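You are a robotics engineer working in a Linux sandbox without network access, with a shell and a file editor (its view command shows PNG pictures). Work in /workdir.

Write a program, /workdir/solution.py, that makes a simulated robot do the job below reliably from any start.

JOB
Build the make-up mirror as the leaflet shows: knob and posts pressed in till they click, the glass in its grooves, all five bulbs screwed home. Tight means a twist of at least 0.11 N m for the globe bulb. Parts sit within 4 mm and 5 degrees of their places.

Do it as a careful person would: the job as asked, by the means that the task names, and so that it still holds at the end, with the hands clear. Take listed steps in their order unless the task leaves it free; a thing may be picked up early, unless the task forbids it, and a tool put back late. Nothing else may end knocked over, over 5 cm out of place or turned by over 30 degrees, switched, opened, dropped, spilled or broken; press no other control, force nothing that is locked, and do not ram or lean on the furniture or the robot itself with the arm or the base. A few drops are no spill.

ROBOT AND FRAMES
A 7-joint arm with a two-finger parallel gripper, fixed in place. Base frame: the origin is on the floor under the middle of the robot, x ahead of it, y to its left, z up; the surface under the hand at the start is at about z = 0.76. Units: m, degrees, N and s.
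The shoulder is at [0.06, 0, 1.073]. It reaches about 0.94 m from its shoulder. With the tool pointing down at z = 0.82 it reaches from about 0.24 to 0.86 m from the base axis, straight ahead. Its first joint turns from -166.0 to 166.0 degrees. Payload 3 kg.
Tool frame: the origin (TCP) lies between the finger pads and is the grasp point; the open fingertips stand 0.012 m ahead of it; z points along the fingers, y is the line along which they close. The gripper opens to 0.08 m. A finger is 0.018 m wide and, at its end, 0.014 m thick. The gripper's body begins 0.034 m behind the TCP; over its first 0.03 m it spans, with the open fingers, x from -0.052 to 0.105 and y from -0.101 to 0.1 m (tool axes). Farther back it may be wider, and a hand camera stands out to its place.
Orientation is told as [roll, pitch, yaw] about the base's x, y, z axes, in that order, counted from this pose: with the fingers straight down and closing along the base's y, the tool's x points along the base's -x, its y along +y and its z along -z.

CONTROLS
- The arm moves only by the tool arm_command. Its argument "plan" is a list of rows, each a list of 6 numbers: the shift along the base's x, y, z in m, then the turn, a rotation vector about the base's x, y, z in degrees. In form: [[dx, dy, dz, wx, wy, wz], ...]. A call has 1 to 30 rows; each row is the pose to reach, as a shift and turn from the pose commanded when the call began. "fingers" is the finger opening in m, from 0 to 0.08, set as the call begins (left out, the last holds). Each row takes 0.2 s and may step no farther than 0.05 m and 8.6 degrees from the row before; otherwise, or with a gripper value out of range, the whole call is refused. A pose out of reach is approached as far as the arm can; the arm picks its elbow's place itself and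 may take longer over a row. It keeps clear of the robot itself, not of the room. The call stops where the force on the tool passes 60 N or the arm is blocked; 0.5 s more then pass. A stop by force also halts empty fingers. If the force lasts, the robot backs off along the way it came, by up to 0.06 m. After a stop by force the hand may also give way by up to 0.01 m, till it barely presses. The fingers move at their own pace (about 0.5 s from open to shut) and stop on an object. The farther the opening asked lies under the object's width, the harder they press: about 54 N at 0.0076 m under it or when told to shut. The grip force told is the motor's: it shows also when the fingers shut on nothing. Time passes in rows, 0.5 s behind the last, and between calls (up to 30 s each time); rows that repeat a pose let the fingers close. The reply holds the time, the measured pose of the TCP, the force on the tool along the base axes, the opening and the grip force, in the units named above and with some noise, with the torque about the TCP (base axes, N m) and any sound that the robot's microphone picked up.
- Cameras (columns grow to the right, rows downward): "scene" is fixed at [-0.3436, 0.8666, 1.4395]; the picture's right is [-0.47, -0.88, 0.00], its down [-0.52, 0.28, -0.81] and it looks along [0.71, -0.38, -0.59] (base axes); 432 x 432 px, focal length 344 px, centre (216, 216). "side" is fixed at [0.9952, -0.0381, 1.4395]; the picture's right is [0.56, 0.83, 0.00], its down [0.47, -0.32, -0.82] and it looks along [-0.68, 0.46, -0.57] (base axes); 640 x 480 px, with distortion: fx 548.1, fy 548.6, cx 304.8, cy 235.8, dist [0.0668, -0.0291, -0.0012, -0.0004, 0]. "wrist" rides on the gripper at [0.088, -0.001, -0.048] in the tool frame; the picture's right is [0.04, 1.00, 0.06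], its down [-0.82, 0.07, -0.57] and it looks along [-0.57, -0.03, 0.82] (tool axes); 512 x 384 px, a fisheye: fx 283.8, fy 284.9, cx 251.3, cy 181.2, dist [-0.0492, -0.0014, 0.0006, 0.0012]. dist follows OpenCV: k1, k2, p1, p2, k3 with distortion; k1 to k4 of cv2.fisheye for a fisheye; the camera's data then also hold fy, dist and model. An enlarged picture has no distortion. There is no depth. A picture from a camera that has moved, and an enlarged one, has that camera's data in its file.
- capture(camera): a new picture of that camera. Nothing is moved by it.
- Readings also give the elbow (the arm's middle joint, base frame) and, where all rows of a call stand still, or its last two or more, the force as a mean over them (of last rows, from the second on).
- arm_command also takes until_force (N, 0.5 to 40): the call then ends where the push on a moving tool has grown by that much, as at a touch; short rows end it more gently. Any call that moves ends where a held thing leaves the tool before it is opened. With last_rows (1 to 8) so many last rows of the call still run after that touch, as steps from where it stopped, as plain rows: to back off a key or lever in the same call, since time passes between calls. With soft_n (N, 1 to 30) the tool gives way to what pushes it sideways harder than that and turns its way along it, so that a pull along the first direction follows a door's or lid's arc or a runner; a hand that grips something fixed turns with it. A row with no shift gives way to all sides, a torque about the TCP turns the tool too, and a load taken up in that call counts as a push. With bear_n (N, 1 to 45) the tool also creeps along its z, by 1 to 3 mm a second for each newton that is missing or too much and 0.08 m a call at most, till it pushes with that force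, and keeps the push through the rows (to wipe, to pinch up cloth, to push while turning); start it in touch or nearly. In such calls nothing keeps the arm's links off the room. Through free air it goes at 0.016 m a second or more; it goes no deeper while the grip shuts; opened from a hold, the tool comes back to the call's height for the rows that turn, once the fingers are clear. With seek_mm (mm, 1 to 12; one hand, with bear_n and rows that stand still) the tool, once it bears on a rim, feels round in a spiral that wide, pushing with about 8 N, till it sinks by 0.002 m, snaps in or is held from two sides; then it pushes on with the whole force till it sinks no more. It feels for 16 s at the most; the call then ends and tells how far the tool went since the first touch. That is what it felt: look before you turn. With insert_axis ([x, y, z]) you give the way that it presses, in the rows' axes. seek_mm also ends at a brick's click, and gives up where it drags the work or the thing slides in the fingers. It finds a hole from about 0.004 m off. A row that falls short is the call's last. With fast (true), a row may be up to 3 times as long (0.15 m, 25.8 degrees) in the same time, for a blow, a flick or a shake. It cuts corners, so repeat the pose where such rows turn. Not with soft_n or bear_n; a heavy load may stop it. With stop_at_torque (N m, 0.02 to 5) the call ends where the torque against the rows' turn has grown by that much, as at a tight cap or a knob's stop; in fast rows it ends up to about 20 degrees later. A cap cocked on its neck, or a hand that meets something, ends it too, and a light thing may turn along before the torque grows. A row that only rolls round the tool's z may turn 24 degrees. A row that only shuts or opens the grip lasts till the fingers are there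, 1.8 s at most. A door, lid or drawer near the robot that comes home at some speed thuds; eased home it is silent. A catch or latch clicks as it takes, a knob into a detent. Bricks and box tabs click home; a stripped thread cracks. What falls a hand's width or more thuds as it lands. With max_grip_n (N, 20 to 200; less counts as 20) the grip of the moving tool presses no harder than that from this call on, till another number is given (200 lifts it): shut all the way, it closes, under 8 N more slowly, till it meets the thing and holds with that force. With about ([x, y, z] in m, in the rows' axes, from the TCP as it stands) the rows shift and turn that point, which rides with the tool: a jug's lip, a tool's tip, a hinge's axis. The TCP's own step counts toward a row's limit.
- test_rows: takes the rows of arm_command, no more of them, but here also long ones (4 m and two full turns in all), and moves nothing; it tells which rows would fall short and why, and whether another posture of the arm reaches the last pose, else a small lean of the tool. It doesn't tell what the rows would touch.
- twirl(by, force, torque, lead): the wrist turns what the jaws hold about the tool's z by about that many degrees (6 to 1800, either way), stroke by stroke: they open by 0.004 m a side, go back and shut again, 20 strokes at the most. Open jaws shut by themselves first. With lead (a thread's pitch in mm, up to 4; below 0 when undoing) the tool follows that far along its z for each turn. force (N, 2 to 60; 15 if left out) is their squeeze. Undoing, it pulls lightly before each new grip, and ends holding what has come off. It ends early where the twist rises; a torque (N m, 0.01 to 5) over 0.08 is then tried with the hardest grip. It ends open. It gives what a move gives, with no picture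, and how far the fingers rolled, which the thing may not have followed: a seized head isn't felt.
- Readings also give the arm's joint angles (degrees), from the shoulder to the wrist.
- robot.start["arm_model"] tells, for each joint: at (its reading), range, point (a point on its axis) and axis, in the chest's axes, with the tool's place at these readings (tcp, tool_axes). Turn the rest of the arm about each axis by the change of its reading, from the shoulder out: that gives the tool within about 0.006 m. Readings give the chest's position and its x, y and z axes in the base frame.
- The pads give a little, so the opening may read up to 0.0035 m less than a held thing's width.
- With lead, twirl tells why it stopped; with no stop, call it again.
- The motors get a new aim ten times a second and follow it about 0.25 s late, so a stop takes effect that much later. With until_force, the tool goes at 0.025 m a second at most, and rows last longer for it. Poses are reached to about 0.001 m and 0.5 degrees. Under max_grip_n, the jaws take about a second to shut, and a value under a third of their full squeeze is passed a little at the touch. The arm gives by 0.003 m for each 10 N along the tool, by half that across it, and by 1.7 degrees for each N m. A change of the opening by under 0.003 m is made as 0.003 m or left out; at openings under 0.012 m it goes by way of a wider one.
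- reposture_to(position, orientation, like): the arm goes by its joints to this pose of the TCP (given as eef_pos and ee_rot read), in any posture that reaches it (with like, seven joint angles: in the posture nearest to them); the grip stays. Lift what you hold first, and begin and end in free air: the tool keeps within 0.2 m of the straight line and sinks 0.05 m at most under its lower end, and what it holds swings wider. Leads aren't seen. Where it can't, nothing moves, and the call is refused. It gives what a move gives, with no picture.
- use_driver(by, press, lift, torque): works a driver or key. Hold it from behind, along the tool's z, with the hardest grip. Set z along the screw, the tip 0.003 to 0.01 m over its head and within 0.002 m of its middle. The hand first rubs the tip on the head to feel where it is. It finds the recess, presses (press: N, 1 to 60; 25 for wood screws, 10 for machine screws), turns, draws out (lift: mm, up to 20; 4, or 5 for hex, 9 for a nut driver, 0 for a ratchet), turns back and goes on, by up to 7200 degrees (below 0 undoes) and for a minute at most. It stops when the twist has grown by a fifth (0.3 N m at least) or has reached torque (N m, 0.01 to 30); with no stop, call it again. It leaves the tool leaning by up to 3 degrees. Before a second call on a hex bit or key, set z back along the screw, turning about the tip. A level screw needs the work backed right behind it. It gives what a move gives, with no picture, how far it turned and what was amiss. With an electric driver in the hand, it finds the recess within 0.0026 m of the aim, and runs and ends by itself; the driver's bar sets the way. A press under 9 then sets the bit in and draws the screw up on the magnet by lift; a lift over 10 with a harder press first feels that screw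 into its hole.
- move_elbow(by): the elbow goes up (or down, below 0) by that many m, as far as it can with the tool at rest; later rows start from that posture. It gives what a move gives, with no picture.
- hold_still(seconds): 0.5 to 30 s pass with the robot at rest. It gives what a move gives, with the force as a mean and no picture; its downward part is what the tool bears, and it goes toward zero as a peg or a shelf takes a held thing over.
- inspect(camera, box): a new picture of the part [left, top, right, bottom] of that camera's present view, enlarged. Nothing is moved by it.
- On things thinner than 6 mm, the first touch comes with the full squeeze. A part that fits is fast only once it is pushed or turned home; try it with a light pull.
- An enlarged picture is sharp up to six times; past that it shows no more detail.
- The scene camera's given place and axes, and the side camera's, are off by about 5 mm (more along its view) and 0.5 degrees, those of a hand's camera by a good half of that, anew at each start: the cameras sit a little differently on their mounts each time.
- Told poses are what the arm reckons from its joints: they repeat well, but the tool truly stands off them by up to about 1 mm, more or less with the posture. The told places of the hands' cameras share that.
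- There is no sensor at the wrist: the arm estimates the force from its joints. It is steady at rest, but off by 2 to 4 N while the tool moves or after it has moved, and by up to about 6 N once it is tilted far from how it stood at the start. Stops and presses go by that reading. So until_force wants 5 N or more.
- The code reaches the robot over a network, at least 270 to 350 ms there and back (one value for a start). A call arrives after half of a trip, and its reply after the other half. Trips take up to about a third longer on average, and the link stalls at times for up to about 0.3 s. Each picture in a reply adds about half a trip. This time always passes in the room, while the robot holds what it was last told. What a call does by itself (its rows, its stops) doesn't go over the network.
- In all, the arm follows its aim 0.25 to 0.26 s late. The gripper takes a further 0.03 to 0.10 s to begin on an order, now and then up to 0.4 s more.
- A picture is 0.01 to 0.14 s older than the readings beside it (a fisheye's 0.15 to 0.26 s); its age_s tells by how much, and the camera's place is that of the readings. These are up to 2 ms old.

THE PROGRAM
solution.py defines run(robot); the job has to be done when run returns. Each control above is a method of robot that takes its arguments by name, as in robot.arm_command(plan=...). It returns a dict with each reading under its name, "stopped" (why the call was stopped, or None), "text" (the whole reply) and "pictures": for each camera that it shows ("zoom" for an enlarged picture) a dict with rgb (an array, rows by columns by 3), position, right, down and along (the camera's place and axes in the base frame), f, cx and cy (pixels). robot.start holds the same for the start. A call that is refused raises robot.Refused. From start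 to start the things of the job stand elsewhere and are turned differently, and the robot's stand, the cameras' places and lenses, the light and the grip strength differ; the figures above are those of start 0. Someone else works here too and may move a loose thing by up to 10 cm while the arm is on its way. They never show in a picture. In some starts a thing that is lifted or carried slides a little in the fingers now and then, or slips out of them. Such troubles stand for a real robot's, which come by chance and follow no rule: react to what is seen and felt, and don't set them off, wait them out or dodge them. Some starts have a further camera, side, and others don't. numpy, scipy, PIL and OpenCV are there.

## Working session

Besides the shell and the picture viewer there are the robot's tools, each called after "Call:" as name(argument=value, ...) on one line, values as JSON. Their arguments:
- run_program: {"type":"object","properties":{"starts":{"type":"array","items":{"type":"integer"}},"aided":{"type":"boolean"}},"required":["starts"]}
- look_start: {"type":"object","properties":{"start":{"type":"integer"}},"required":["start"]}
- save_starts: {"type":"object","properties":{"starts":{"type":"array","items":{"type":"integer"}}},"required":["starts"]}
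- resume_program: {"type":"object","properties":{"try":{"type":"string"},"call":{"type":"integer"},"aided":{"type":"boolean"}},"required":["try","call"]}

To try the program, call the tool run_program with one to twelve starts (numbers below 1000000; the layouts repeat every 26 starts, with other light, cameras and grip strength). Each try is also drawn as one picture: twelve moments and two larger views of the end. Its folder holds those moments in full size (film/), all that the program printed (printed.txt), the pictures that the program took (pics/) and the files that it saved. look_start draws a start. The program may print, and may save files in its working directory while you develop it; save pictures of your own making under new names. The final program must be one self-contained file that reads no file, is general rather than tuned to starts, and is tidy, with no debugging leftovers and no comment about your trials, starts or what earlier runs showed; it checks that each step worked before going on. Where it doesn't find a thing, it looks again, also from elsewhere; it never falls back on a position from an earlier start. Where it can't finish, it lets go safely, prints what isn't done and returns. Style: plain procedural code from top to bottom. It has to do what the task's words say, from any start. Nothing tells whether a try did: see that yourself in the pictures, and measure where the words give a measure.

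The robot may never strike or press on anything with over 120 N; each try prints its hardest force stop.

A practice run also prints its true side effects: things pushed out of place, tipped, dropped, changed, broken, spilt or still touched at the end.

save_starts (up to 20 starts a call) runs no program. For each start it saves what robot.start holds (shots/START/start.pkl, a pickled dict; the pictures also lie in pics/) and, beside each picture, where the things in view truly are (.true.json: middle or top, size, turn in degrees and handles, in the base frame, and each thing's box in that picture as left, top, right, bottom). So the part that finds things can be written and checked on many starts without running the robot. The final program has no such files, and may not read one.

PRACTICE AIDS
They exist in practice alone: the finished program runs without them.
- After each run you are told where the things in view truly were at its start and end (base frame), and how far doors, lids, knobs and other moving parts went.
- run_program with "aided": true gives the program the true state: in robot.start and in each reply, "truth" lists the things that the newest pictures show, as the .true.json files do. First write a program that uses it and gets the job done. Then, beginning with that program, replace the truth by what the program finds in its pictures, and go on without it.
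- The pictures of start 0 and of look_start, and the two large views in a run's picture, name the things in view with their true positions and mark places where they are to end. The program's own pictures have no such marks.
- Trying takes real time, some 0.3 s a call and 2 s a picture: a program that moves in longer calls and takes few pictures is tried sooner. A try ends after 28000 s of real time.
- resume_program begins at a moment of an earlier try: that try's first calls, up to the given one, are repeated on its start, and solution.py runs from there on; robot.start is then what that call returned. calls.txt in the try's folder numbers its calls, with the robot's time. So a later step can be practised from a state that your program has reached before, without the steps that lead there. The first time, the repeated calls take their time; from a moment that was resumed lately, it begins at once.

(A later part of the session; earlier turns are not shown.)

```bash
cd /workdir; cat src/a_head.py src/b_arm.py
```

```text
"""Builds the make-up mirror: knob, two posts, glass, bulb rail and five bulbs.

A pose is a pair (position in m, 3 x 3 matrix of axes) in the base frame. The drawings of
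the parts are in mm; they are scaled by the kit's size, which is measured on the mirror base.
"""
import functools

import cv2
import numpy as np
from scipy import ndimage
from scipy.spatial import cKDTree
from scipy.spatial.transform import Rotation

MM = 0.001
EX, EY, EZ = np.eye(3)
LEVEL = np.eye(3)
TOOL_DOWN = np.diag([-1.0, 1.0, -1.0])
TABLE_HEIGHT = 0.76  # roughly; the true height is measured
PARTS = ['knob', 'post 1', 'post 2', 'glass', 'rail', *(f'bulb {k}' for k in range(1, 6))]

ARM = {}    # the robot, its last readings and what it holds
KIT = {}    # the kit's size and the surroundings
PLACE = {}  # the last seen pose of each part, by name


# ------------------------------------------------------------------ geometry

def unit(vector):
    return vector / np.maximum(np.linalg.norm(vector, axis=-1, keepdims=True), 1e-12)


def length(vector):
    return float(np.linalg.norm(vector))


def turn(vector):
    """The matrix of a rotation vector in degrees."""
    return cv2.Rodrigues(np.radians(np.asarray(vector, float)))[0]


def turn_of(matrix):
    return Rotation.from_matrix(matrix).as_rotvec(degrees=True)


def swing(start, end):
    """The shortest rotation vector that takes one direction to another."""
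    across = np.cross(start, end)
    return unit(across) * np.degrees(np.arctan2(length(across), start @ end))


def heading(vector):
    return np.degrees(np.arctan2(vector[..., 1], vector[..., 0]))


def wrapped(angle, low=-180.0):
    return (angle - low) % 360 + low


def compose(outer, inner):
    return outer[0] + outer[1] @ inner[0], outer[1] @ inner[1]


def inverse(pose):
    return -pose[1].T @ pose[0], pose[1].T


def shifted(pose, shift):
    return pose[0] + shift, pose[1]


def spun(pose, yaw, point=None):
    """A pose turned about the vertical through a point, or through itself."""
    point = pose[0] if point is None else point
    return point + turn(yaw * EZ) @ (pose[0] - point), turn(yaw * EZ) @ pose[1]


def levelled(pose):
    return pose[0], turn(swing(pose[1][:, 2], EZ)) @ pose[1]


def tilt_of(direction):
    return np.degrees(np.arccos(np.clip(direction[..., 2], -1, 1)))


def on_part(pose, points):
    """Points of a part's drawing, in the base frame."""
    return pose[0] + np.asarray(points, float) @ pose[1].T * (KIT['scale'] * MM)


def tool_axes(yaw, pitch=0.0, roll=0.0):
    return turn(yaw * EZ) @ turn(pitch * EY) @ turn(roll * EX) @ TOOL_DOWN


def grid(*ranges):
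    return np.stack(np.meshgrid(*ranges, indexing='ij'), axis=-1).astype(float)
# ------------------------------------------------------------------ arm

def note(reply, aim=None):
    """Keeps a reply's readings. Tells whether the call ran to its end."""
    roll, pitch, yaw = reply['ee_rot']
    pose = np.array(reply['eef_pos']), tool_axes(yaw, pitch, roll)
    whole = not reply['stopped'] and 'out of reach' not in reply['text']
    ARM.update(pose=pose, aim=pose, width=reply['width'], force=np.array(reply['ft_force']),
               torque=np.array(reply['ft_torque']), joints=np.array(reply['joint angles']))
    ARM['heard'] += str(reply.get('heard', ''))
    if aim is not None and whole:
        error = pose[0] - aim[0]
        twist = turn_of(pose[1] @ aim[1].T)
        loaded = length(ARM['force']) > 8
        share = 0.0 if loaded else 0.3 if length(error) < 1.5 * MM and length(twist) < 1 else 1.0
        ARM['aim'] = aim[0] + share * error, turn(share * twist) @ aim[1]
    return whole


def as_rows(poses):
    position, axes = ARM['aim']
    return [np.r_[p - position, turn_of(r @ axes.T)].tolist() for p, r in poses]


def follow(poses, **options):
    for first in range(0, len(poses), 20):
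        part = poses[first:first + 20]
        if not note(ARM['robot'].arm_command(plan=as_rows(part), **options), part[-1]):
            return False
    return True


def set_fingers(width, squeeze=200):
    follow([ARM['aim']], fingers=float(width), max_grip_n=squeeze)


def linkage(angles):
    """The joints' points and axes and the tool's pose, for rows of joint angles."""
    model = ARM['model']
    axes, shift = np.tile(LEVEL, (len(angles), 1, 1)), np.tile(ARM['chest'], (len(angles), 1))
    points, spins = [], []
    for joint in range(7):
        points.append(axes @ model['point'][joint] + shift)
        spins.append(axes @ model['axis'][joint])
        change = angles[:, joint, None] - model['at'][joint]
        step = Rotation.from_rotvec(spins[-1] * change, degrees=True).as_matrix()
        axes, shift = step @ axes, np.einsum('nij,nj->ni', step, shift - points[-1]) + points[-1]
    return (np.stack(points, 1), np.stack(spins, 1),
            axes @ model['tcp'] + shift, axes @ model['tool_axes'].T)


def postures(poses):
    """Elbow-up joint angles for tool poses, and the degrees left to the nearest limit."""
    positions, axes = (np.array(part) for part in zip(*poses))
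    angles = np.tile([0.0, 15, 0, 115, 0, 50, 0], (len(poses), 1))
    angles[:, 0] = heading(positions - ARM['shoulder'])
    upright = axes @ TOOL_DOWN
    yaw = np.degrees(np.arctan2(upright[:, 1, 0] - upright[:, 0, 1],
                                upright[:, 0, 0] + upright[:, 1, 1]))
    angles[:, 6] = wrapped(angles[:, 0] - yaw, -225)
    for _ in range(25):
        points, spins, tcp, tool = linkage(angles)
        error = np.hstack([positions - tcp, 0.3 * np.radians(turn_of(axes @ tool.swapaxes(1, 2)))])
        effect = np.concatenate([np.cross(spins, tcp[:, None] - points), 0.3 * spins], axis=2)
        damped = effect.swapaxes(1, 2) @ effect + 2e-4 * np.eye(6)
        change = np.degrees(effect @ np.linalg.solve(damped, error[..., None]))[..., 0]
        angles += change / np.maximum(1, np.abs(change).max(1, keepdims=True) / 15)
    low, high = ARM['model']['range'].T.copy()
    low[3] = 34  # the elbow is straight a little below this
    slack = np.minimum(angles - low, high - angles).min(1)
    return angles, np.where(np.abs(error).max(1) < MM, slack, -99)


def path(start, end, step=0.04, eased=True):
    """Poses along a straight line, rolling the way round that the last joint allows."""
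    angles = postures([start, end])[0]
    if start is ARM['aim']:
        angles[0] = ARM['joints']
    sweep = wrapped(heading(end[0] - ARM['shoulder']) - heading(start[0] - ARM['shoulder']))
    lean = swing(start[1][:, 2], end[1][:, 2])
    roll = turn_of((turn(lean) @ start[1]).T @ end[1])[2]
    roll = wrapped(roll, angles[1, 6] - angles[0, 6] - sweep - 180)
    rows = max(length(end[0] - start[0]) / step, np.hypot(length(lean), roll) / 8)
    count = max(1, int(np.ceil(rows * (1.5 if eased else 1))))
    shares = np.arange(1, count + 1) / count
    if eased:
        shares = shares ** 2 * (3 - 2 * shares)
    return [(start[0] + s * (end[0] - start[0]), turn(s * lean) @ start[1] @ turn(s * roll * EZ))
            for s in shares]


def glide(pose, step=0.04):
    return follow(path(ARM['aim'], pose, step))


def creep(pose, step=0.004, force=6):
    """Goes slowly toward a pose. Tells whether it got there without touching anything."""
    return follow(path(ARM['aim'], pose, step, eased=False), until_force=force)


def within_reach(pose):
    """The pose, drawn in or out and turned about the vertical as far as the arm needs it."""
    outward = unit((pose[0] - ARM['shoulder']) * [1, 1, 0])
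    changes = grid(np.arange(-15, 8) * 0.02, [0, -25, 25, -50, 50]).reshape(-1, 2)
    changes = changes[np.argsort(np.abs(changes) @ [1, 0.001])]
    poses = [(pose[0] + shift * outward, turn(yaw * EZ) @ pose[1]) for shift, yaw in changes]
    return poses[np.argmax(np.minimum(postures(poses)[1], 12))]
```

```bash
cd /workdir; cat src/h_hand.py src/i_steps.py src/j_room.py
```

```text
# ------------------------------------------------------------------ measuring parts closely

# For each kind, the middles (x toward the camera) and radii of the pictures that it is measured in.
SPOTS = {'base': [(BASE[2] * EZ, 135)], 'knob': [(9 * EZ, 32)], 'post': [(145 * EZ, 30), (40 * EZ, 50)],
         'glass': [(80 * EZ, 120), ([80, 0, 105], 28), ([85, 0, 10], 28)],
         'rail': [(25 * EZ, 140), ([60, 0, 25], 40)], 'bulb': [(-8 * EZ, 48)]}


def pictures_of(name, pose):
    side = [np.sign((compose(ARM['pose'], ARM['camera'])[0] - pose[0]) @ pose[1][:, 0]), 1, 1]
    return [close_view(on_part(pose, np.multiply(middle, side)), radius * MM)
            for middle, radius in SPOTS[kind_of(name)]]


def refit(name, views, pose, play, pivot=None):
    """Fits a part from several starting poses within its play, and keeps the best."""
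    pivot, screens, drawing = pivot or (pose[0], LEVEL), screens_but(name), DRAWINGS[kind_of(name)]
    nudges = [np.zeros(6)] + [size * step for step in np.diag(play) if step.max() >= 1
                              for size in (-2.2, -0.9, 0.9, 2.2)]
    finds = []
    for nudge in nudges:
        moved = compose(pivot, (nudge[:3] * MM, turn(nudge[3:])))
        start = compose(moved, compose(inverse(pivot), pose))
        found, match = fit(views, drawing, start, play, pivot=moved, screens=screens)
        finds.append((found, match - 0.015 * nudge.any()))
    show(name, views, ranked(views, drawing, finds, screens)[0])  #D
    return ranked(views, drawing, finds, screens)[0]


def locate(name, views):
    """Measures a loose part near where it was last seen; the last picture has to bear it out."""
    kind, screens = kind_of(name), screens_but(name)
    play = {'bulb': [3, 3, 2, 6, 6, 8], 'knob': [3, 3, 0.5, 0, 0, 0],
            'post': [2, 2, 0.5, 0.7, 0.7, 4]}.get(kind, [3, 3, 0.5, 0, 0, 1.5])
    pose = best_of(refit(name, views, spun(PLACE[name], yaw), play)
                   for yaw in ((0, 90) if kind == 'post' else (0,)))[0]
    match = fit(views[-1:], DRAWINGS[kind], pose, [0.5] * 6, (1, 0.7), screens=screens)[1]
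    print('   locate', name, loc(pose), 'change', loc(pose, PLACE[name]), '%.2f' % match)  #D
    if match < 0.35:
        raise RuntimeError(f'the {kind} is not where it was')
    PLACE[name] = pose


def look_in_hand():
    """Measures how the held part sits between the fingers."""
    name, pose = ARM['held'], compose(ARM['pose'], ARM['grip'])
    views = pictures_of(name, pose)
    for view in views:
        view['screens'].pop()
    play = [2, 0.4, 2, 4, 5, 4] if kind_of(name) == 'bulb' else [2, 0.4, 2, 0.5, 2, 0.5]
    found, match = refit(name, views, pose, play, ARM['pose'])
    print('   in hand', name, loc(found, pose), '%.2f' % match, vs_truth(name, found))  #D
    if match < 0.25:
        raise RuntimeError(f'the {kind_of(name)} is not to be seen in the fingers')
    ARM['grip'] = compose(inverse(ARM['pose']), found)


# ------------------------------------------------------------------ choosing grips
# A grasp is a pose of the tool at a part; a grip is the part's pose in the tool's frame.

# For each kind, in mm: how high it is gripped, what the fingers open beyond its width, the
# squeeze in N, how deep it goes into its seat, and the turns after which it is the same.
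HANDLING = {
    'knob': dict(grip=16.0, extra=12, squeeze=200, depth=11.45, twins=range(0, 360, 15)),
    'post': dict(grip=141.0, extra=18, squeeze=200, depth=20.7, twins=(0, 180)),
    'glass': dict(grip=109.0, extra=20, squeeze=200, depth=134.3, twins=(0, 180)),
    'rail': dict(grip=14.5, extra=12, squeeze=200, depth=11.1, twins=(0, 180)),
    'bulb': dict(grip=4.0, extra=10, squeeze=25, depth=7.5, twins=range(0, 360, 15))}


def span_of(name, grip):
    """From where to where a part reaches between the pads."""
    points = on_part(grip, skin_of(kind_of(name)))
    across = points[np.abs(points[:, [0, 2]]).max(1) < 10 * MM, 1]
    return np.array([across.min(initial=0), across.max(initial=0)])


def opening_for(name, grip):
    return min(np.ptp(span_of(name, grip)) + HANDLING[kind_of(name)]['extra'] * MM, 0.08)


def backed(tool, distance):
    return shifted(tool, -distance * tool[1][:, 2])


def bulb_grasps(bulb):
    """Across the globe, best with the cap toward the camera; or else from end to end."""
    grasps = []
    for yaw, pitch, roll in grid(range(0, 360, 10), range(-30, 51, 10), range(-20, 21, 10)).reshape(-1, 3):
        tool = bulb[0], tool_axes(yaw + heading(bulb[1][:, 2]), pitch, roll)
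        cap, cost = -bulb[1][:, 2] @ tool[1], (pitch / 35) ** 2 + (roll / 25) ** 2
        if abs(cap[1]) < 0.62 and cap[2] > -0.75:
            cost += length(swing(cap, turn(15 * EY)[:, 2])) / 25 + 5 * abs(cap[1]) + 5 * (cap[0] < -0.1)
            grasps += [(cost, backed(tool, 3 * MM)), (cost + 1, backed(tool, 7 * MM))]
        elif abs(cap[1]) > 0.93 and cap[2] < 0.33:
            tool = shifted(tool, 10.3 * MM * np.sign(cap[1]) * tool[1][:, 1])
            grasps.append((cost + 8 + 30 * (1 - abs(cap[1])), tool))
    return grasps


def grasps_of(name):
    """The grasps of a part, each with a cost for how awkward it is."""
    kind, part = kind_of(name), PLACE[name]
    if kind == 'bulb':
        return bulb_grasps(part)
    yaws = range(0, 360, {'knob': 15, 'post': 90}.get(kind, 180))
    shifts, grasps = {'glass': [-14], 'rail': [0, -28, 28, -52, 52]}.get(kind, [0]), []
    for yaw, pitch, shift in grid(yaws, range(-80, 81, 5), shifts).reshape(-1, 3):
        point = HANDLING[kind]['grip'] * EZ + shift * turn(yaw * EZ)[:, 0]
        grasps.append((abs(pitch) / 12 + abs(shift) / 30,
                       (on_part(part, point), part[1] @ tool_axes(yaw, pitch))))
    return grasps


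def tightness(tools, widths, around, rise):
    """A cost for how tight it is at these poses, and behind and above them."""
    widths = np.broadcast_to(widths, len(tools))
    room = leeway(tools, widths, around)
    for others in ([backed(tool, 0.02) for tool in tools], [backed(tool, 0.04) for tool in tools],
                   [shifted(tool, rise * EZ) for tool in tools]):
        left = np.flatnonzero(room > 1)
        if len(left):
            room[left] = np.minimum(room[left], leeway([others[k] for k in left], widths[left], around))
    return np.where(room > 1, 14 / np.maximum(room, 1), np.inf)


def best_twin(name, seat, grip, around):
    """Which way round to put a part into its seat, held like that: the cost and its pose."""
    how = HANDLING[kind_of(name)]
    seats = [spun(seat, yaw) for yaw in how['twins']]
    tools = [compose(pose, inverse(grip)) for pose in seats]
    costs = tightness(tools, opening_for(name, grip), around, (how['depth'] + 15) * MM)
    angles, slack = postures(tools)
    costs += np.abs(angles[:, 6] + 10) / 300 + 10 / np.maximum(slack, 1)
    return costs.min(), seats[costs.argmin()]


def best_grasp(name, seat):
    """The grasp that suits both the place where a part lies and its seat: its cost and pose."""
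    grasps = sorted(grasps_of(name), key=lambda grasp: grasp[0])
    around, best, at_seat = obstacles(name), (np.inf, None), {}
    for first in range(0, len(grasps), 60):
        costs, tools = zip(*grasps[first:first + 60])
        if costs[0] + 3 > best[0]:
            break
        grips = [compose(inverse(tool), PLACE[name]) for tool in tools]
        costs = costs + tightness(tools, [opening_for(name, grip) for grip in grips], around, 0.04)
        for index in np.argsort(costs):
            if costs[index] + 0.7 < best[0]:
                hold = first + index
                if kind_of(name) in ('knob', 'bulb'):  # round: only the hand's lean counts
                    hold = tuple(np.round(12 * grips[index][1] @ seat[1][2]))
                if hold not in at_seat:
                    at_seat[hold] = best_twin(name, seat, grips[index], around)[0]
                if costs[index] + at_seat[hold] < best[0]:
                    best = costs[index] + at_seat[hold], tools[index]
    return best


def grasp_for(name, seat):
    cost, grasp = best_grasp(name, seat)
    if grasp is None:
        raise RuntimeError(f'there is no room to grip the {kind_of(name)}')
    print('   grasp', name, '%.1f' % cost, loc((grasp[0], grasp[1] @ TOOL_DOWN)))  #D
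    return grasp


def way_into(seat):
    cost, pose = best_twin(ARM['held'], seat, ARM['grip'], obstacles())
    if cost == np.inf:
        raise RuntimeError(f"there is no room to put the {kind_of(ARM['held'])} down")
    return pose


# ------------------------------------------------------------------ handling

def pick_up(name, seat):
    """Looks at a part twice on the way in, grips it and lifts it."""
    kind = kind_of(name)
    radius = SPOTS[kind][0][1] * MM
    set_fingers(0.08)
    go_and_see(name, on_part(PLACE[name], skin_of(kind)[::17]),
               turn(40 * EZ) @ grasp_for(name, seat)[1], 0.15 + radius)
    views = pictures_of(name, PLACE[name])
    locate(name, views)
    for _ in range(3):
        planned = grasp_for(name, seat)
        grip = compose(inverse(planned), PLACE[name])
        set_fingers(opening_for(name, grip))
        travel(backed(planned, 0.04))
        views.append(close_view(planned[0], min(radius, 0.06)))
        locate(name, views)
        grasp = compose(PLACE[name], inverse(grip))
        if kind == 'bulb':
            turned = length(swing(planned[1] @ grip[1][:, 2], PLACE[name][1][:, 2]))
            grasp = PLACE[name][0] - planned[1] @ grip[0], planned[1]
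        else:
            turned = length(turn_of(grasp[1] @ planned[1].T))
        if length(grasp[0] - planned[0]) < 2 * MM and turned < 6:
            break
    if creep(backed(grasp, 0.025)):
        creep(grasp)
    if length(ARM['pose'][0] - grasp[0]) > 2 * MM:
        raise RuntimeError(f'the fingers met something beside the {kind}')
    set_fingers(0, HANDLING[kind]['squeeze'])
    print('   gripped %.1f of %.1f' % (ARM['width'] * 1000, np.ptp(span_of(name, grip)) * 1000), 'off', (ARM['pose'][0] - grasp[0]) * 1000, ARM['force'])  #D
    if abs(ARM['width'] + MM - np.ptp(span_of(name, grip))) > 3.5 * MM or ARM['width'] < MM:
        raise RuntimeError(f'the fingers missed the {kind}')
    ARM.update(held=name, grip=compose(inverse(ARM['pose']), PLACE[name]), gripped=ARM['width'])
    if not glide(shifted(ARM['aim'], 0.04 * EZ), 0.01):
        raise RuntimeError(f'the {kind} did not come along')


def gap_to(seat):
    return (compose(ARM['pose'], ARM['grip'])[0] - seat[0])[2] / MM


def lower_into(seat):
    """Brings the held part over its seat and lowers it till it touches."""
    kind = kind_of(ARM['held'])
    depth = HANDLING[kind]['depth'] * KIT['scale'] * MM
    seat = way_into(seat)
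    travel(compose(shifted(seat, (depth + 0.015) * EZ), inverse(ARM['grip'])))
    look_in_hand()
    tool = compose(seat, inverse(ARM['grip']))
    glide(shifted(tool, (depth + 0.010) * EZ), 0.01)
    creep(shifted(tool, (depth + 0.003) * EZ))
    miss = (compose(ARM['pose'], ARM['grip'])[0] - seat[0]) * [1, 1, 0]
    snap_shot('hover')  #D
    if not creep(shifted(tool, (depth - 0.005) * EZ - 0.5 * miss), 0.002) and kind != 'bulb':
        print('   on the rim at %.1f' % gap_to(seat))  #D
        note(ARM['robot'].arm_command(plan=[[0] * 6] * 3, bear_n=10, seek_mm=3, insert_axis=[0, 0, -1]))
        print('   sought', loc(compose(ARM['pose'], ARM['grip']), seat))  #D
    # A push on a bulb could lever the rail off its posts.
    creep(shifted(ARM['aim'], -(gap_to(seat) + (0 if kind == 'bulb' else 6)) * MM * EZ))
    print('   lowered', kind, 'miss', miss * 1000, loc(compose(ARM['pose'], ARM['grip']), seat), ARM['force'], ARM['heard'])  #D
    snap_shot('lowered')  #D
    if abs(gap_to(seat)) > 4:
        raise RuntimeError(f'the {kind} did not go all the way down')


def press(limit):
    """Pushes straight down, harder and harder, till a click or till the limit in N."""
    start = ARM['pose']
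    for _ in range(16):
        if 'snap' in ARM['heard'] or ARM['force'][2] > limit:
            break
        drift = (ARM['pose'][0] - start[0]) * [1, 1, 0]
        twist = turn_of(ARM['pose'][1] @ start[1].T)
        follow([(ARM['aim'][0] - 3 * MM * EZ - drift, turn(-twist) @ ARM['aim'][1])] * 3)
        if start[0][2] - ARM['pose'][0][2] > 4 * MM:
            break
    print('   pressed', (ARM['pose'][0] - start[0]) * 1000, ARM['force'], ARM['heard'])  #D
    follow([ARM['pose']] * 2)


def let_go():
    name, ARM['held'] = ARM['held'], None
    PLACE[name] = compose(ARM['pose'], ARM['grip'])
    set_fingers(opening_for(name, ARM['grip']))
    glide(backed(ARM['aim'], 0.045), 0.012)
# ------------------------------------------------------------------ the leaflet's steps

def seat_at(point):
    return on_part(PLACE['base'], point), PLACE['base'][1]


def vacant(kind):
    """The seats for a kind of part that are still empty, as points of the base's drawing."""
    taken = [PLACE[name][0] for name in KIT['fitted'] if kind_of(name) == kind]
    return [np.array(point) for point in SEATS[kind]
            if all(length(seat_at(point)[0] - other) > 0.025 for other in taken)]


def see_seat(kind, point, axes):
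    """Measures where the mirror stands, on the parts that make up a seat."""
    hosts = {'knob': ['base'], 'post': ['base'], 'bulb': ['rail']}.get(kind, ['post 1', 'post 2'])
    mouths = [seat_at(point + HANDLING[kind]['depth'] * EZ)[0]]
    if len(hosts) > 1:
        mouths = [on_part(PLACE[host], POST[2] * EZ) for host in hosts]
    rims = np.vstack([ring(mouth + MM * EZ, 0.013, 4)[:, :3] for mouth in mouths])
    go_and_see(hosts[0], rims, axes, 0.17 if kind in ('knob', 'bulb') else 0.24)
    changes = []
    for host, mouth in zip(hosts, mouths):
        views = pictures_of(host, PLACE[host]) + [close_view(mouth, 0.04) for _ in range(2 - len(hosts))]
        lean = 0.3 * (len(hosts) - 1)
        pose, match = refit(host, views, PLACE[host], [3, 3, 0.3, lean, lean, 1.5])
        print('   seat:', host, loc(pose, PLACE[host]), '%.2f' % match)  #D
        if match < 0.4:
            raise RuntimeError('the mirror is not where it was')
        changes.append(compose(pose, inverse(PLACE[host])))
    found = [change[0] + change[1] @ mouth for change, mouth in zip(changes, mouths)]
    yaw = turn_of(changes[0][1])[2]
    if len(hosts) > 1:
        yaw = heading(found[1] - found[0]) - heading(mouths[1] - mouths[0])
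    shift = (np.mean(found, axis=0) - np.mean(mouths, axis=0)) * [1, 1, 0]
    move_mirror(shifted(spun(PLACE['base'], yaw, np.mean(mouths, axis=0)), shift))


def put_in(name, point):
    """Takes a part to its seat, and presses it home if it is one that clicks."""
    kind = kind_of(name)
    if not ARM['held']:
        pick_up(name, seat_at(point))
        checkpoint(name + ' held')  #D
    axes = way_into(seat_at(point))[1] @ ARM['grip'][1].T
    see_seat(kind, point, turn((kind == 'bulb') * swing(axes[:, 2], -EZ)) @ axes)
    ARM['heard'] = ''
    if abs(lower_into(seat_at(point))) > 4:
        raise RuntimeError(f'the {kind} did not go in')
    if kind in ('knob', 'post', 'rail'):
        press(52)
    let_go()
    PLACE[name] = seat_at(point)
    KIT['fitted'].add(name)
    print('   seated', offset_of(name))  #D


def offset_of(name):
    """Looks at a fitted part. Gives how far it is from its seat along the base's axes, in mm."""
    lean = 6 if kind_of(name) == 'bulb' else 0.7
    pose, match = refit(name, pictures_of(name, PLACE[name]), PLACE[name], [1, 1, 2, lean, lean, 0.7])
    print('   offset', name, loc(pose, PLACE[name]), '%.2f' % match)  #D
    if match < 0.3:
        raise RuntimeError(f'the {kind_of(name)} is not to be seen in its seat')
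    return compose(inverse(PLACE[name]), pose)[0] / MM


def tool_over(name, point, width):
    """The pose with the most room in which the hand, pointing down, is at a point."""
    tools = [(point, tool_axes(yaw)) for yaw in range(0, 360, 15)]
    costs = tightness(tools, width, obstacles(name), 0.04) + np.abs(postures(tools)[0][:, 6] + 90) / 200
    if costs.min() == np.inf:
        raise RuntimeError(f'there is no room over the {kind_of(name)}')
    return tools[costs.argmin()]


def screw_home(name, torque=0.17):
    tool = tool_over(name, on_part(PLACE[name], HANDLING['bulb']['grip'] * EZ), opening_for(name))
    travel(backed(tool, 0.04))
    offset_of(name)
    if not creep(tool):
        raise RuntimeError('the fingers met something beside the bulb')
    checkpoint(name + ' in socket')  #D
    reply = ARM['robot'].twirl(by=900, force=15, torque=torque, lead=2.8)
    note(reply)
    print('   twirl', (ARM['pose'][0] - tool[0]) * 1000, reply['text'].replace('\n', '; '))  #D
    checkpoint(name + ' tight')  #D
    glide(backed(ARM['aim'], 0.045), 0.012)
    offset_of(name)
# ------------------------------------------------------------------ making room

def free_spot(name):
    """A pose in which a part can rest on the front of the board, well away from all else."""
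    kind, board = kind_of(name), PLACE['board']
    spots = on_part(board, grid(range(-300, 301, 15), range(-125, -50, 10), [0]).reshape(-1, 3))
    span = np.linspace(-1, 1, 9)[:, None] * box_of(name, board)[2][0] * board[1][:, 0]
    parts = np.array([pose[0] for other, pose in PLACE.items() if other not in (name, 'board')])
    bare, apart = (cKDTree(points[:, :2]).query((spots[:, None] + span)[..., :2])[0].min(1)
                   for points in (obstacles(name).data, parts))
    spot = spots[np.argmax(np.minimum(bare, 0.4 * apart))]
    if kind != 'bulb':
        return spot, board[1]
    axes = PLACE[name][1]
    lying = turn(heading(axes[:, 2]) * EZ) @ turn(71 * EY)[:, 2]
    return spot + GLOBE * KIT['scale'] * MM * EZ, turn(swing(axes[:, 2], lying)) @ axes
```

```bash
cd /workdir; cat src/c_cam.py src/d_parts.py src/e_fit.py
```

```text
# ------------------------------------------------------------------ cameras

def hand_blocks(width):
    """The fingers and the hand as boxes in the tool frame: middle and half sizes in mm."""
    half = width / MM / 2
    blocks = [block for side in (-1, 1) for block in (
        ([0, side * (half + 7.2), 2.5], [9.2, 7.2, 9.2]),
        ([0, side * (half + 14.5), -10], [10, 5, 4]),
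        ([0, side * (half + 19), -24], [10.5, 6.5, 10]))]
    blocks += [([0, 0, -46], [23, 101, 12]), ([0, 0, -82], [31, 103, 24]),
               ([-41, 0, -64], [12, 18, 19]),
               (ARM['camera'][0] / MM + [8, 0, -14], [19, 22, 17]), ([56, 0, -80], [26, 8, 14])]
    return np.array(blocks, float)


def hand_screens(tool):
    """The boxes that ride on the hand and hide things from its camera; what it holds comes last."""
    screens = [(tool[0] + tool[1] @ middle, tool[1], half + 0.5 * MM)
               for middle, half in hand_blocks(ARM['width'])[:7] * MM]
    if ARM['held']:
        screens.append(box_of(ARM['held'], compose(tool, ARM['grip'])))
    return screens


def make_view(picture, on_hand=True):
    left, _, right = np.linalg.svd(np.array([picture[k] for k in ('right', 'down', 'along')]).T)
    return {'rgb': picture['rgb'], 'tone': np.sqrt(picture['rgb'].astype(np.float32) + 8),
            'told': (np.array(picture['position']), left @ right), 'on_hand': on_hand,
            'focal': np.array([picture['f'], picture.get('fy', picture['f'])]),
            'centre': np.array([picture['cx'], picture['cy']]) - 0.5,
            'model': picture.get('model'), 'dist': picture.get('dist'),
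            'screens': hand_screens(ARM['pose']) if on_hand else []}


def view_from(tool):
    """The hand camera's data as they would be at a pose of the tool."""
    return dict(ARM['lens'], told=compose(tool, ARM['camera']), screens=hand_screens(tool))


def eye_of(view):
    """The camera's pose, with the error of the hand camera's mount taken out."""
    mount = ARM['mount'] * view['on_hand']
    return compose(view['told'], (mount[:3] * MM, turn(mount[3:])))


def lens_gain(view, square):
    terms = {'fisheye': 4, 'radial': 2}.get(view['model'], 0)
    return 1 + sum(view['dist'][k] * square ** (k + 1) for k in range(terms))


def project(view, points):
    eye, axes = eye_of(view)
    local = (points - eye) @ axes
    off_axis = np.hypot(local[..., 0], local[..., 1]) + 1e-12
    if view['model'] == 'fisheye':
        spread = np.arctan2(off_axis, local[..., 2])
    else:
        spread = np.minimum(off_axis / np.maximum(local[..., 2], 1e-6), 1.6 if view['model'] else 1e3)
    gain = spread * lens_gain(view, spread ** 2) / off_axis
    return local[..., :2] * gain[..., None] * view['focal'] + view['centre']


def in_picture(view, pixels, border=3):
    return np.all((pixels >= border) & (pixels < np.array(view['rgb'].shape[1::-1]) - 1 - border), -1)


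def sample(image, pixels, blend=cv2.INTER_LINEAR):
    return cv2.remap(image, pixels.astype(np.float32), None, blend, borderMode=cv2.BORDER_REPLICATE)


def in_sight(view, points, screens=()):
    """Which points lie in the picture, hidden neither by the hand nor by the given boxes."""
    eye = eye_of(view)[0]
    seen = in_picture(view, project(view, points))
    for middle, axes, half in [*view['screens'], *screens]:
        start, way = (eye - middle) @ axes, (points - eye) @ axes + 1e-12
        near, far = (-half - start) / way, (half - start) / way
        enters, leaves = np.minimum(near, far).max(-1), np.maximum(near, far).min(-1)
        seen &= ~((enters < leaves) & (enters < 1) & (leaves > 0))
    return seen


def wide_view(camera='wrist'):
    return make_view(ARM['robot'].capture(camera=camera)['pictures'][camera], camera == 'wrist')


def close_view(point, radius):
    """An enlarged picture of the hand camera round a point."""
    lens = view_from(ARM['pose'])
    size = np.array(lens['rgb'].shape[1::-1])
    half = np.clip(lens['focal'][0] * np.arctan(radius / length(point - eye_of(lens)[0])), 30, 170)
    middle = np.clip(project(lens, point), half, size - half)
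    box = [int(value) for value in np.r_[middle - half, middle + half]]
    return make_view(ARM['robot'].inspect(camera='wrist', box=box)['pictures']['zoom'])


def wake(robot):
    """Takes in the robot's state at the start."""
    start = robot.start
    for table in (ARM, KIT, PLACE):
        table.clear()
    model = {key: np.array(value, float) for key, value in start['arm_model'].items()}
    chest = np.array(start['chest position'])
    ARM.update(robot=robot, model=model, chest=chest, shoulder=chest + model['point'][0],
               mount=np.zeros(6), heard='', held=None)
    KIT.update(scale=1.0, room=np.zeros((0, 3)), fitted={'base'})
    note(start)
    picture = start['pictures']['wrist']
    told = np.array(picture['position']), np.array([picture[k] for k in ('right', 'down', 'along')]).T
    ARM['camera'] = compose(inverse(ARM['pose']), told)
    ARM['lens'] = make_view(picture)
# ------------------------------------------------------------------ drawings of the parts
# A drawing lists the edges that show from an eye's place: rows of a point and a direction.

BOARD = np.array([387.5, 151.0, 6.0])      # half length, half width, height
BASE = np.array([122.7, 51.0, 28.7])
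POST = np.array([9.5, 11.45, 155.0])
GLASS = np.array([84.85, 1.9, 120.0])
RAIL = np.array([130.2, 19.86, 21.3])
KNOB = np.array([12.3, 12.3, 18.4])
HOLES = np.array([[-89.7, 20.9, BASE[2]], [89.7, 20.9, BASE[2]]])
SHAFT = np.array([0, -30.1, BASE[2] + 11.45])
SOCKETS = np.array([[56.56 * k, 0, 36.2] for k in range(-2, 3)])
GLOBE = 16.95                              # its radius; a bulb is drawn round its middle
SEATS = {'knob': [[*SHAFT[:2], BASE[2]]], 'post': HOLES - 20.7 * EZ, 'glass': [HOLES.mean(0)],
         'rail': [[0, 20.9, 151.9]], 'bulb': SOCKETS + [0, 20.9, 151.9 + 30.5]}  # on the base
HOLDERS = ([([x, y, 7.2], [15, 15, 7.2]) for x, y in ((180, 0), (255, 0), (331, 0), (255, 81), (331, 81))]
           + [([x, 80, 11], [21, 22, 11]) for x in (-175, 175)]
           + [([x, -40, 11], [7.5, 12, 11]) for x in (-331, -218)])  # on the board: middle, half sizes


def line(start, end, spacing):
    start, way = np.array(start, float), np.subtract(end, start)
    count = max(2, round(length(way) / spacing))
    shares = (np.arange(count)[:, None] + 0.5) / count
    return np.hstack([start + shares * way, np.tile(unit(way), (count, 1))])


def rectangle(middle, half_x, half_y, spacing, inset=0.5):
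    sides = [(half_y * EY, (half_x - inset) * EX), (half_x * EX, (half_y - inset) * EY)]
    return np.vstack([line(middle + sign * out - along, middle + sign * out + along, spacing)
                      for out, along in sides for sign in (-1, 1)])


def ring(middle, radius, count, axis=EZ):
    first = unit(np.cross(axis, [0.6, 0.8, 0.013]))
    angles = np.arange(count)[:, None] * 2 * np.pi / count
    out = np.cos(angles) * first + np.sin(angles) * np.cross(axis, first)
    return np.hstack([middle + radius * out, np.cross(axis, out)])


def ball(eye, middle, radius, count):
    share = min(radius / length(eye - middle), 0.9)
    return ring(middle + (eye - middle) * share ** 2, radius * np.sqrt(1 - share ** 2), count,
                unit(eye - middle))


def drum(eye, foot, foot_radius, height, top_radius, count):
    """The outline of an upright cylinder or cone."""
    side, top = unit(np.cross(EZ, eye - foot + 1e-6)), foot + height * EZ
    edges = [line(foot + sign * foot_radius * side, top + sign * top_radius * side, 1.5)
             for sign in (-1, 1)]
    for middle, radius, end in ((foot, foot_radius, -1), (top, top_radius, 1)):
        rim = ring(middle, radius, count)
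        near = ((rim[:, :3] - middle) * (eye - rim[:, :3])).sum(1) > 0
        edges.append(rim[near != (end * (eye - middle)[2] > 0)])
    return np.vstack(edges)


def block(eye, size, rounding, spacing):
    """The outline of a block with rounded edges."""
    edges = rectangle(0 * EZ, size[0] - rounding, size[1] - rounding, spacing, 3)
    out = np.abs(edges[:, [4, 3, 5]]) * np.sign(edges[:, :3])
    near = ((eye - edges[:, :3]) * out).sum(1) > rounding
    edges[:, 2] = np.where(near, rounding, size[2] - rounding)
    grazed = unit(np.cross(edges[:, 3:], edges[:, :3] - eye))
    edges[:, :3] += rounding * grazed * np.sign((grazed * out).sum(1, keepdims=True))
    return edges


def board_edges(eye):
    return rectangle(-1.3 * EZ, *BOARD[:2], 8, 25)


def base_edges(eye):
    holes = [rectangle(hole - deep * EZ, 10.88 - less, 12.8 - less, 2)
             for hole in HOLES for deep, less in ((0, 0), (1.33, 1.14))]
    return np.vstack([block(eye, BASE, 3.5, 4), *holes, ring(SHAFT, 1.9, 8),
                      ring(SHAFT - 1.13 * EZ, 2.8, 12)])


def knob_edges(eye):
    return np.vstack([ring(KNOB[2] * EZ, 10.9, 40), drum(eye, 0 * EZ, KNOB[0], 16.2, KNOB[0], 40)])


def post_edges(eye):
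    half_x, half_y, top = POST
    edges = [rectangle(np.array([0, sign * 7.14, top - deep]), half_x - less, 4.31 - less, 1.5)
             for sign in (-1, 1) for deep, less in ((0, 1.6), (2.63, 0))]
    for x, y in grid([-half_x, half_x], [-half_y, -2.83, 2.83, half_y]).reshape(-1, 2):
        if (eye[0] - x) * x > 0 or (abs(y) == half_y and (eye[1] - y) * y > 0):
            edges.append(line([x, y, 24], [x, y, top - 3], 6))
    return np.vstack(edges)


def glass_edges(eye):
    half_x, half_y, top = GLASS
    near_x, near_y = np.sign(eye[:2]) * GLASS[:2]
    if abs(eye[1]) < 10 and length(eye) < 400:  # edge on: both sides of its bevels, and its two ends
        edges = [line([x, -1.2, z], [x, 1.2, z], 0.2) for x, z in ((near_x, 0.5), (-near_x * 0.99, top))]
        for y, less in ((-1.83, 0.3), (-1.5, 0), (1.5, 0), (1.83, 0.3)):
            corner = [near_x * (1 - less / half_x), y, top - less]
            edges += [line([-near_x, y, corner[2]], corner, 6), line([corner[0], y, 0], corner, 6)]
        return np.vstack(edges)
    edges = [rectangle(top * EZ, half_x, half_y, 4), line([-half_x, near_y, 0], [half_x, near_y, 0], 6)]
    for x, y in grid([-half_x, half_x], [-half_y, half_y]).reshape(-1, 2):
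        if (eye[0] - x) * x > 0 or y == near_y:
            edges.append(line([x, y, 0], [x, y, top], 4))
    return np.vstack(edges)


def rail_edges(eye):
    rims = [ring(socket - deep * EZ, radius, 20)
            for socket in SOCKETS for deep, radius in ((0, 10.83), (0, 7.6), (1.05, 6.74))]
    return np.vstack([block(eye, RAIL, 2.9, 4), *rims])


def globe_edges(eye):
    return ball(eye, 0 * EZ, GLOBE, 60)


def bulb_edges(eye):
    globe, tip = globe_edges(eye), ball(eye, -32.2 * EZ, 6.07, 32)
    neck, cap = drum(eye, -24.8 * EZ, 9.0, 10.5, 9.96, 36), drum(eye, -33 * EZ, 6.0, 8, 6.0, 4)
    bare = cap[:, 2] < -24.8 - 6.7 * eye[2] / length(eye[:2])
    stem = np.vstack([neck[neck[:, 2] < -14.5], cap[bare & (cap[:, 5] > 0.5)], tip[tip[:, 2] < -32.2]])
    way = unit(stem[:, :3] - eye)
    behind = (np.linalg.norm(np.cross(way, eye), axis=1) < GLOBE + 0.3) & (stem[:, :3] @ eye < 0)
    covered = (np.abs(globe[:, :3] @ unit(np.cross(EZ, eye))) < 10) & (globe[:, 2] < -11)
    return np.vstack([globe[~covered], stem[~behind]])


DRAWINGS = {'base': base_edges, 'knob': knob_edges, 'post': post_edges, 'glass': glass_edges,
            'rail': rail_edges, 'bulb': bulb_edges}
SIZES = {'base': BASE, 'knob': KNOB, 'post': POST, 'glass': GLASS, 'rail': RAIL}


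def kind_of(name):
    return name.split()[0]


def box_of(name, pose):
    """A part as a box: middle, axes and half sizes."""
    if kind_of(name) == 'bulb':
        return on_part(pose, -11 * EZ), pose[1], np.array([13, 13, 27]) * MM
    half = SIZES[kind_of(name)] * [1, 1, 0.5]
    return on_part(pose, half[2] * EZ), pose[1], half * KIT['scale'] * MM


def screens_but(*names):
    return [box_of(name, pose) for name, pose in PLACE.items()
            if name not in ('board', ARM['held'], *names)]


def box_skin(middle, half, spacing=4):
    points = grid(*(np.linspace(-h, h, int(2 * h / spacing) + 2) for h in half)).reshape(-1, 3)
    return middle + points[(np.abs(points) == half)[:, :2].any(1) | (points[:, 2] == half[2])]


def round_skin(middle, heights, radii):
    return np.vstack([ring(middle + z * EZ, np.interp(z, heights, radii), 20)[:, :3]
                      for z in np.linspace(heights[0], heights[-1], 2 + int(np.ptp(heights) / 3))])


@functools.cache
def skin_of(kind):
    """Points all over a part's surface."""
    if kind == 'board':
        return np.vstack([rectangle(-EZ, *BOARD[:2], 6)[:, :3], *(box_skin(*holder) for holder in HOLDERS)])
    if kind == 'bulb':
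        return round_skin(0 * EZ, [-38, -26, -25, -14, -9, -3, 3, 9, 14, 17],
                          [6, 6, 9, 10, 14.4, 16.8, 16.8, 14.4, 9.6, 3])
    if kind == 'knob':
        return round_skin(0 * EZ, [0, KNOB[2]], KNOB[:2])
    half = SIZES[kind] * [1, 1, 0.5]
    skin = [box_skin(half[2] * EZ, half, 5 if kind == 'rail' else 7)]
    if kind == 'rail':
        skin += [round_skin(socket, [-6, 0], [11, 11]) for socket in SOCKETS]
    return np.vstack(skin)
# ------------------------------------------------------------------ fitting drawings to pictures

def edges_in(view, drawing, pose, screens):
    edges = drawing((eye_of(view)[0] - pose[0]) @ pose[1] / (KIT['scale'] * MM))
    points, ways = on_part(pose, edges[:, :3]), edges[:, 3:] @ pose[1].T
    seen = in_sight(view, points, screens)
    return points[seen], ways[seen]


def search_edges(view, points, ways, reach):
    """Looks across each edge, reach mm to either side, for the nearest clear one in the picture.

    Gives the directions of the search, the offsets found and a pixel's size in mm, and how
    clear each find is, from 0 to 1.
    """
    sides = unit(np.cross(ways, points - eye_of(view)[0]))
    pixels = project(view, points)
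    along = unit(project(view, points + 0.1 * MM * ways) - pixels)
    across = along[:, ::-1] * [-1, 1]
    gain = ((project(view, points + MM * sides) - pixels) * across).sum(1)
    span = np.maximum(reach * np.abs(gain), 2.0)
    count = int(min(50, np.ceil(2 * np.median(span))))
    shares = np.linspace(-1, 1, 2 * count + 1)
    spots = pixels[:, None] + (shares * span[:, None])[..., None] * across[:, None]
    stride = np.maximum(0.8, span / count)[:, None]
    step = sum(sign * sample(view['tone'], spots + (stride * (sign * across + k * along))[:, None],
                             cv2.INTER_CUBIC) for sign in (-1, 1) for k in (-2, 0, 2))
    step = np.linalg.norm(step, axis=2) / 3
    before, here, after = step[:, :-2], step[:, 1:-1], step[:, 2:]
    merit = ((here >= before) & (here > after)) * here / (here + 1) * np.exp(-shares[1:-1] ** 2)
    best = np.arange(len(points)), merit.argmax(1)
    finer = 0.5 * (before - after)[best] / np.minimum((before + after - 2 * here)[best], -1e-6)
    offsets = (shares[1:-1][best[1]] + np.clip(finer, -1, 1) / count) * span / gain
    return sides, offsets, 1 / np.abs(gain), (merit[best] > 0) * np.clip((here[best] - 0.25) / 0.6, 0, 1)


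def fit(views, drawing, pose, play, reaches=(3, 2, 1.5, 1, 0.7, 0.5), pivot=None, screens=(),
        calibrate=False):
    """Moves a drawing onto its edges in the pictures. Gives its pose and the share that matches.

    play tells how far it may shift (mm) and turn (degrees) along the pivot's axes. With
    calibrate, the kit's size and the error of the camera's mount are found as well.
    """
    centre, axes = pivot or (pose[0], LEVEL)
    play = np.r_[play, calibrate * np.array([0.03, 3, 3, 3, 0.3, 0.3, 0.3])] + 1e-9
    moved = np.r_[np.zeros(7), calibrate * ARM['mount']] / play
    match = 0.0
    for reach in reaches:
        rows = []
        for view in views:
            points, ways = edges_in(view, drawing, pose, screens)
            if len(points) < 8:
                continue
            sides, offsets, grain, clear = search_edges(view, points, ways, reach)
            eye, eye_axes = eye_of(view)
            rows.append(np.c_[sides @ axes, np.radians(np.cross(points - centre, sides)) @ axes / MM,
                              (sides * (points - pose[0])).sum(1) / MM, -sides @ eye_axes,
                              -np.radians(np.cross(points - eye, sides)) @ eye_axes / MM,
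                              offsets, grain, clear])
        if not rows:
            return pose, 0.0
        rows = np.vstack(rows)
        effect, (offsets, grain, clear) = rows[:, :13] * play, rows[:, 13:].T
        change = np.zeros(13)
        for _ in range(6):
            miss = (effect @ change - offsets) / (0.3 * np.maximum(reach, 1.5 * grain))
            weighted = effect.T * clear / (1 + miss ** 2) / (0.25 + grain ** 2)
            change = np.linalg.solve(weighted @ effect + np.eye(13), weighted @ offsets - moved)
        match = np.mean(clear * np.exp(-((effect @ change - offsets) / (0.3 + 0.6 * grain)) ** 2))
        moved += change
        change *= play
        spin = turn(axes @ change[3:6])
        pose = centre + spin @ (pose[0] - centre) + axes @ change[:3] * MM, spin @ pose[1]
        centre = centre + axes @ change[:3] * MM
        KIT['scale'] *= 1 + change[6]
        ARM['mount'] = ARM['mount'] + change[7:]
    return pose, float(match)


def best_of(finds):
    return max(finds, key=lambda found: found[1])


def ranked(views, drawing, finds, screens):
    """The finds by how many edges match beyond chance, so that none wins by hiding its edges."""
    counts = [sum(len(edges_in(view, drawing, pose, screens)[0]) for view in views) for pose, _ in finds]
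    return [finds[k] for k in np.argsort([(0.35 - found[1]) * count for found, count in zip(finds, counts)])]
```

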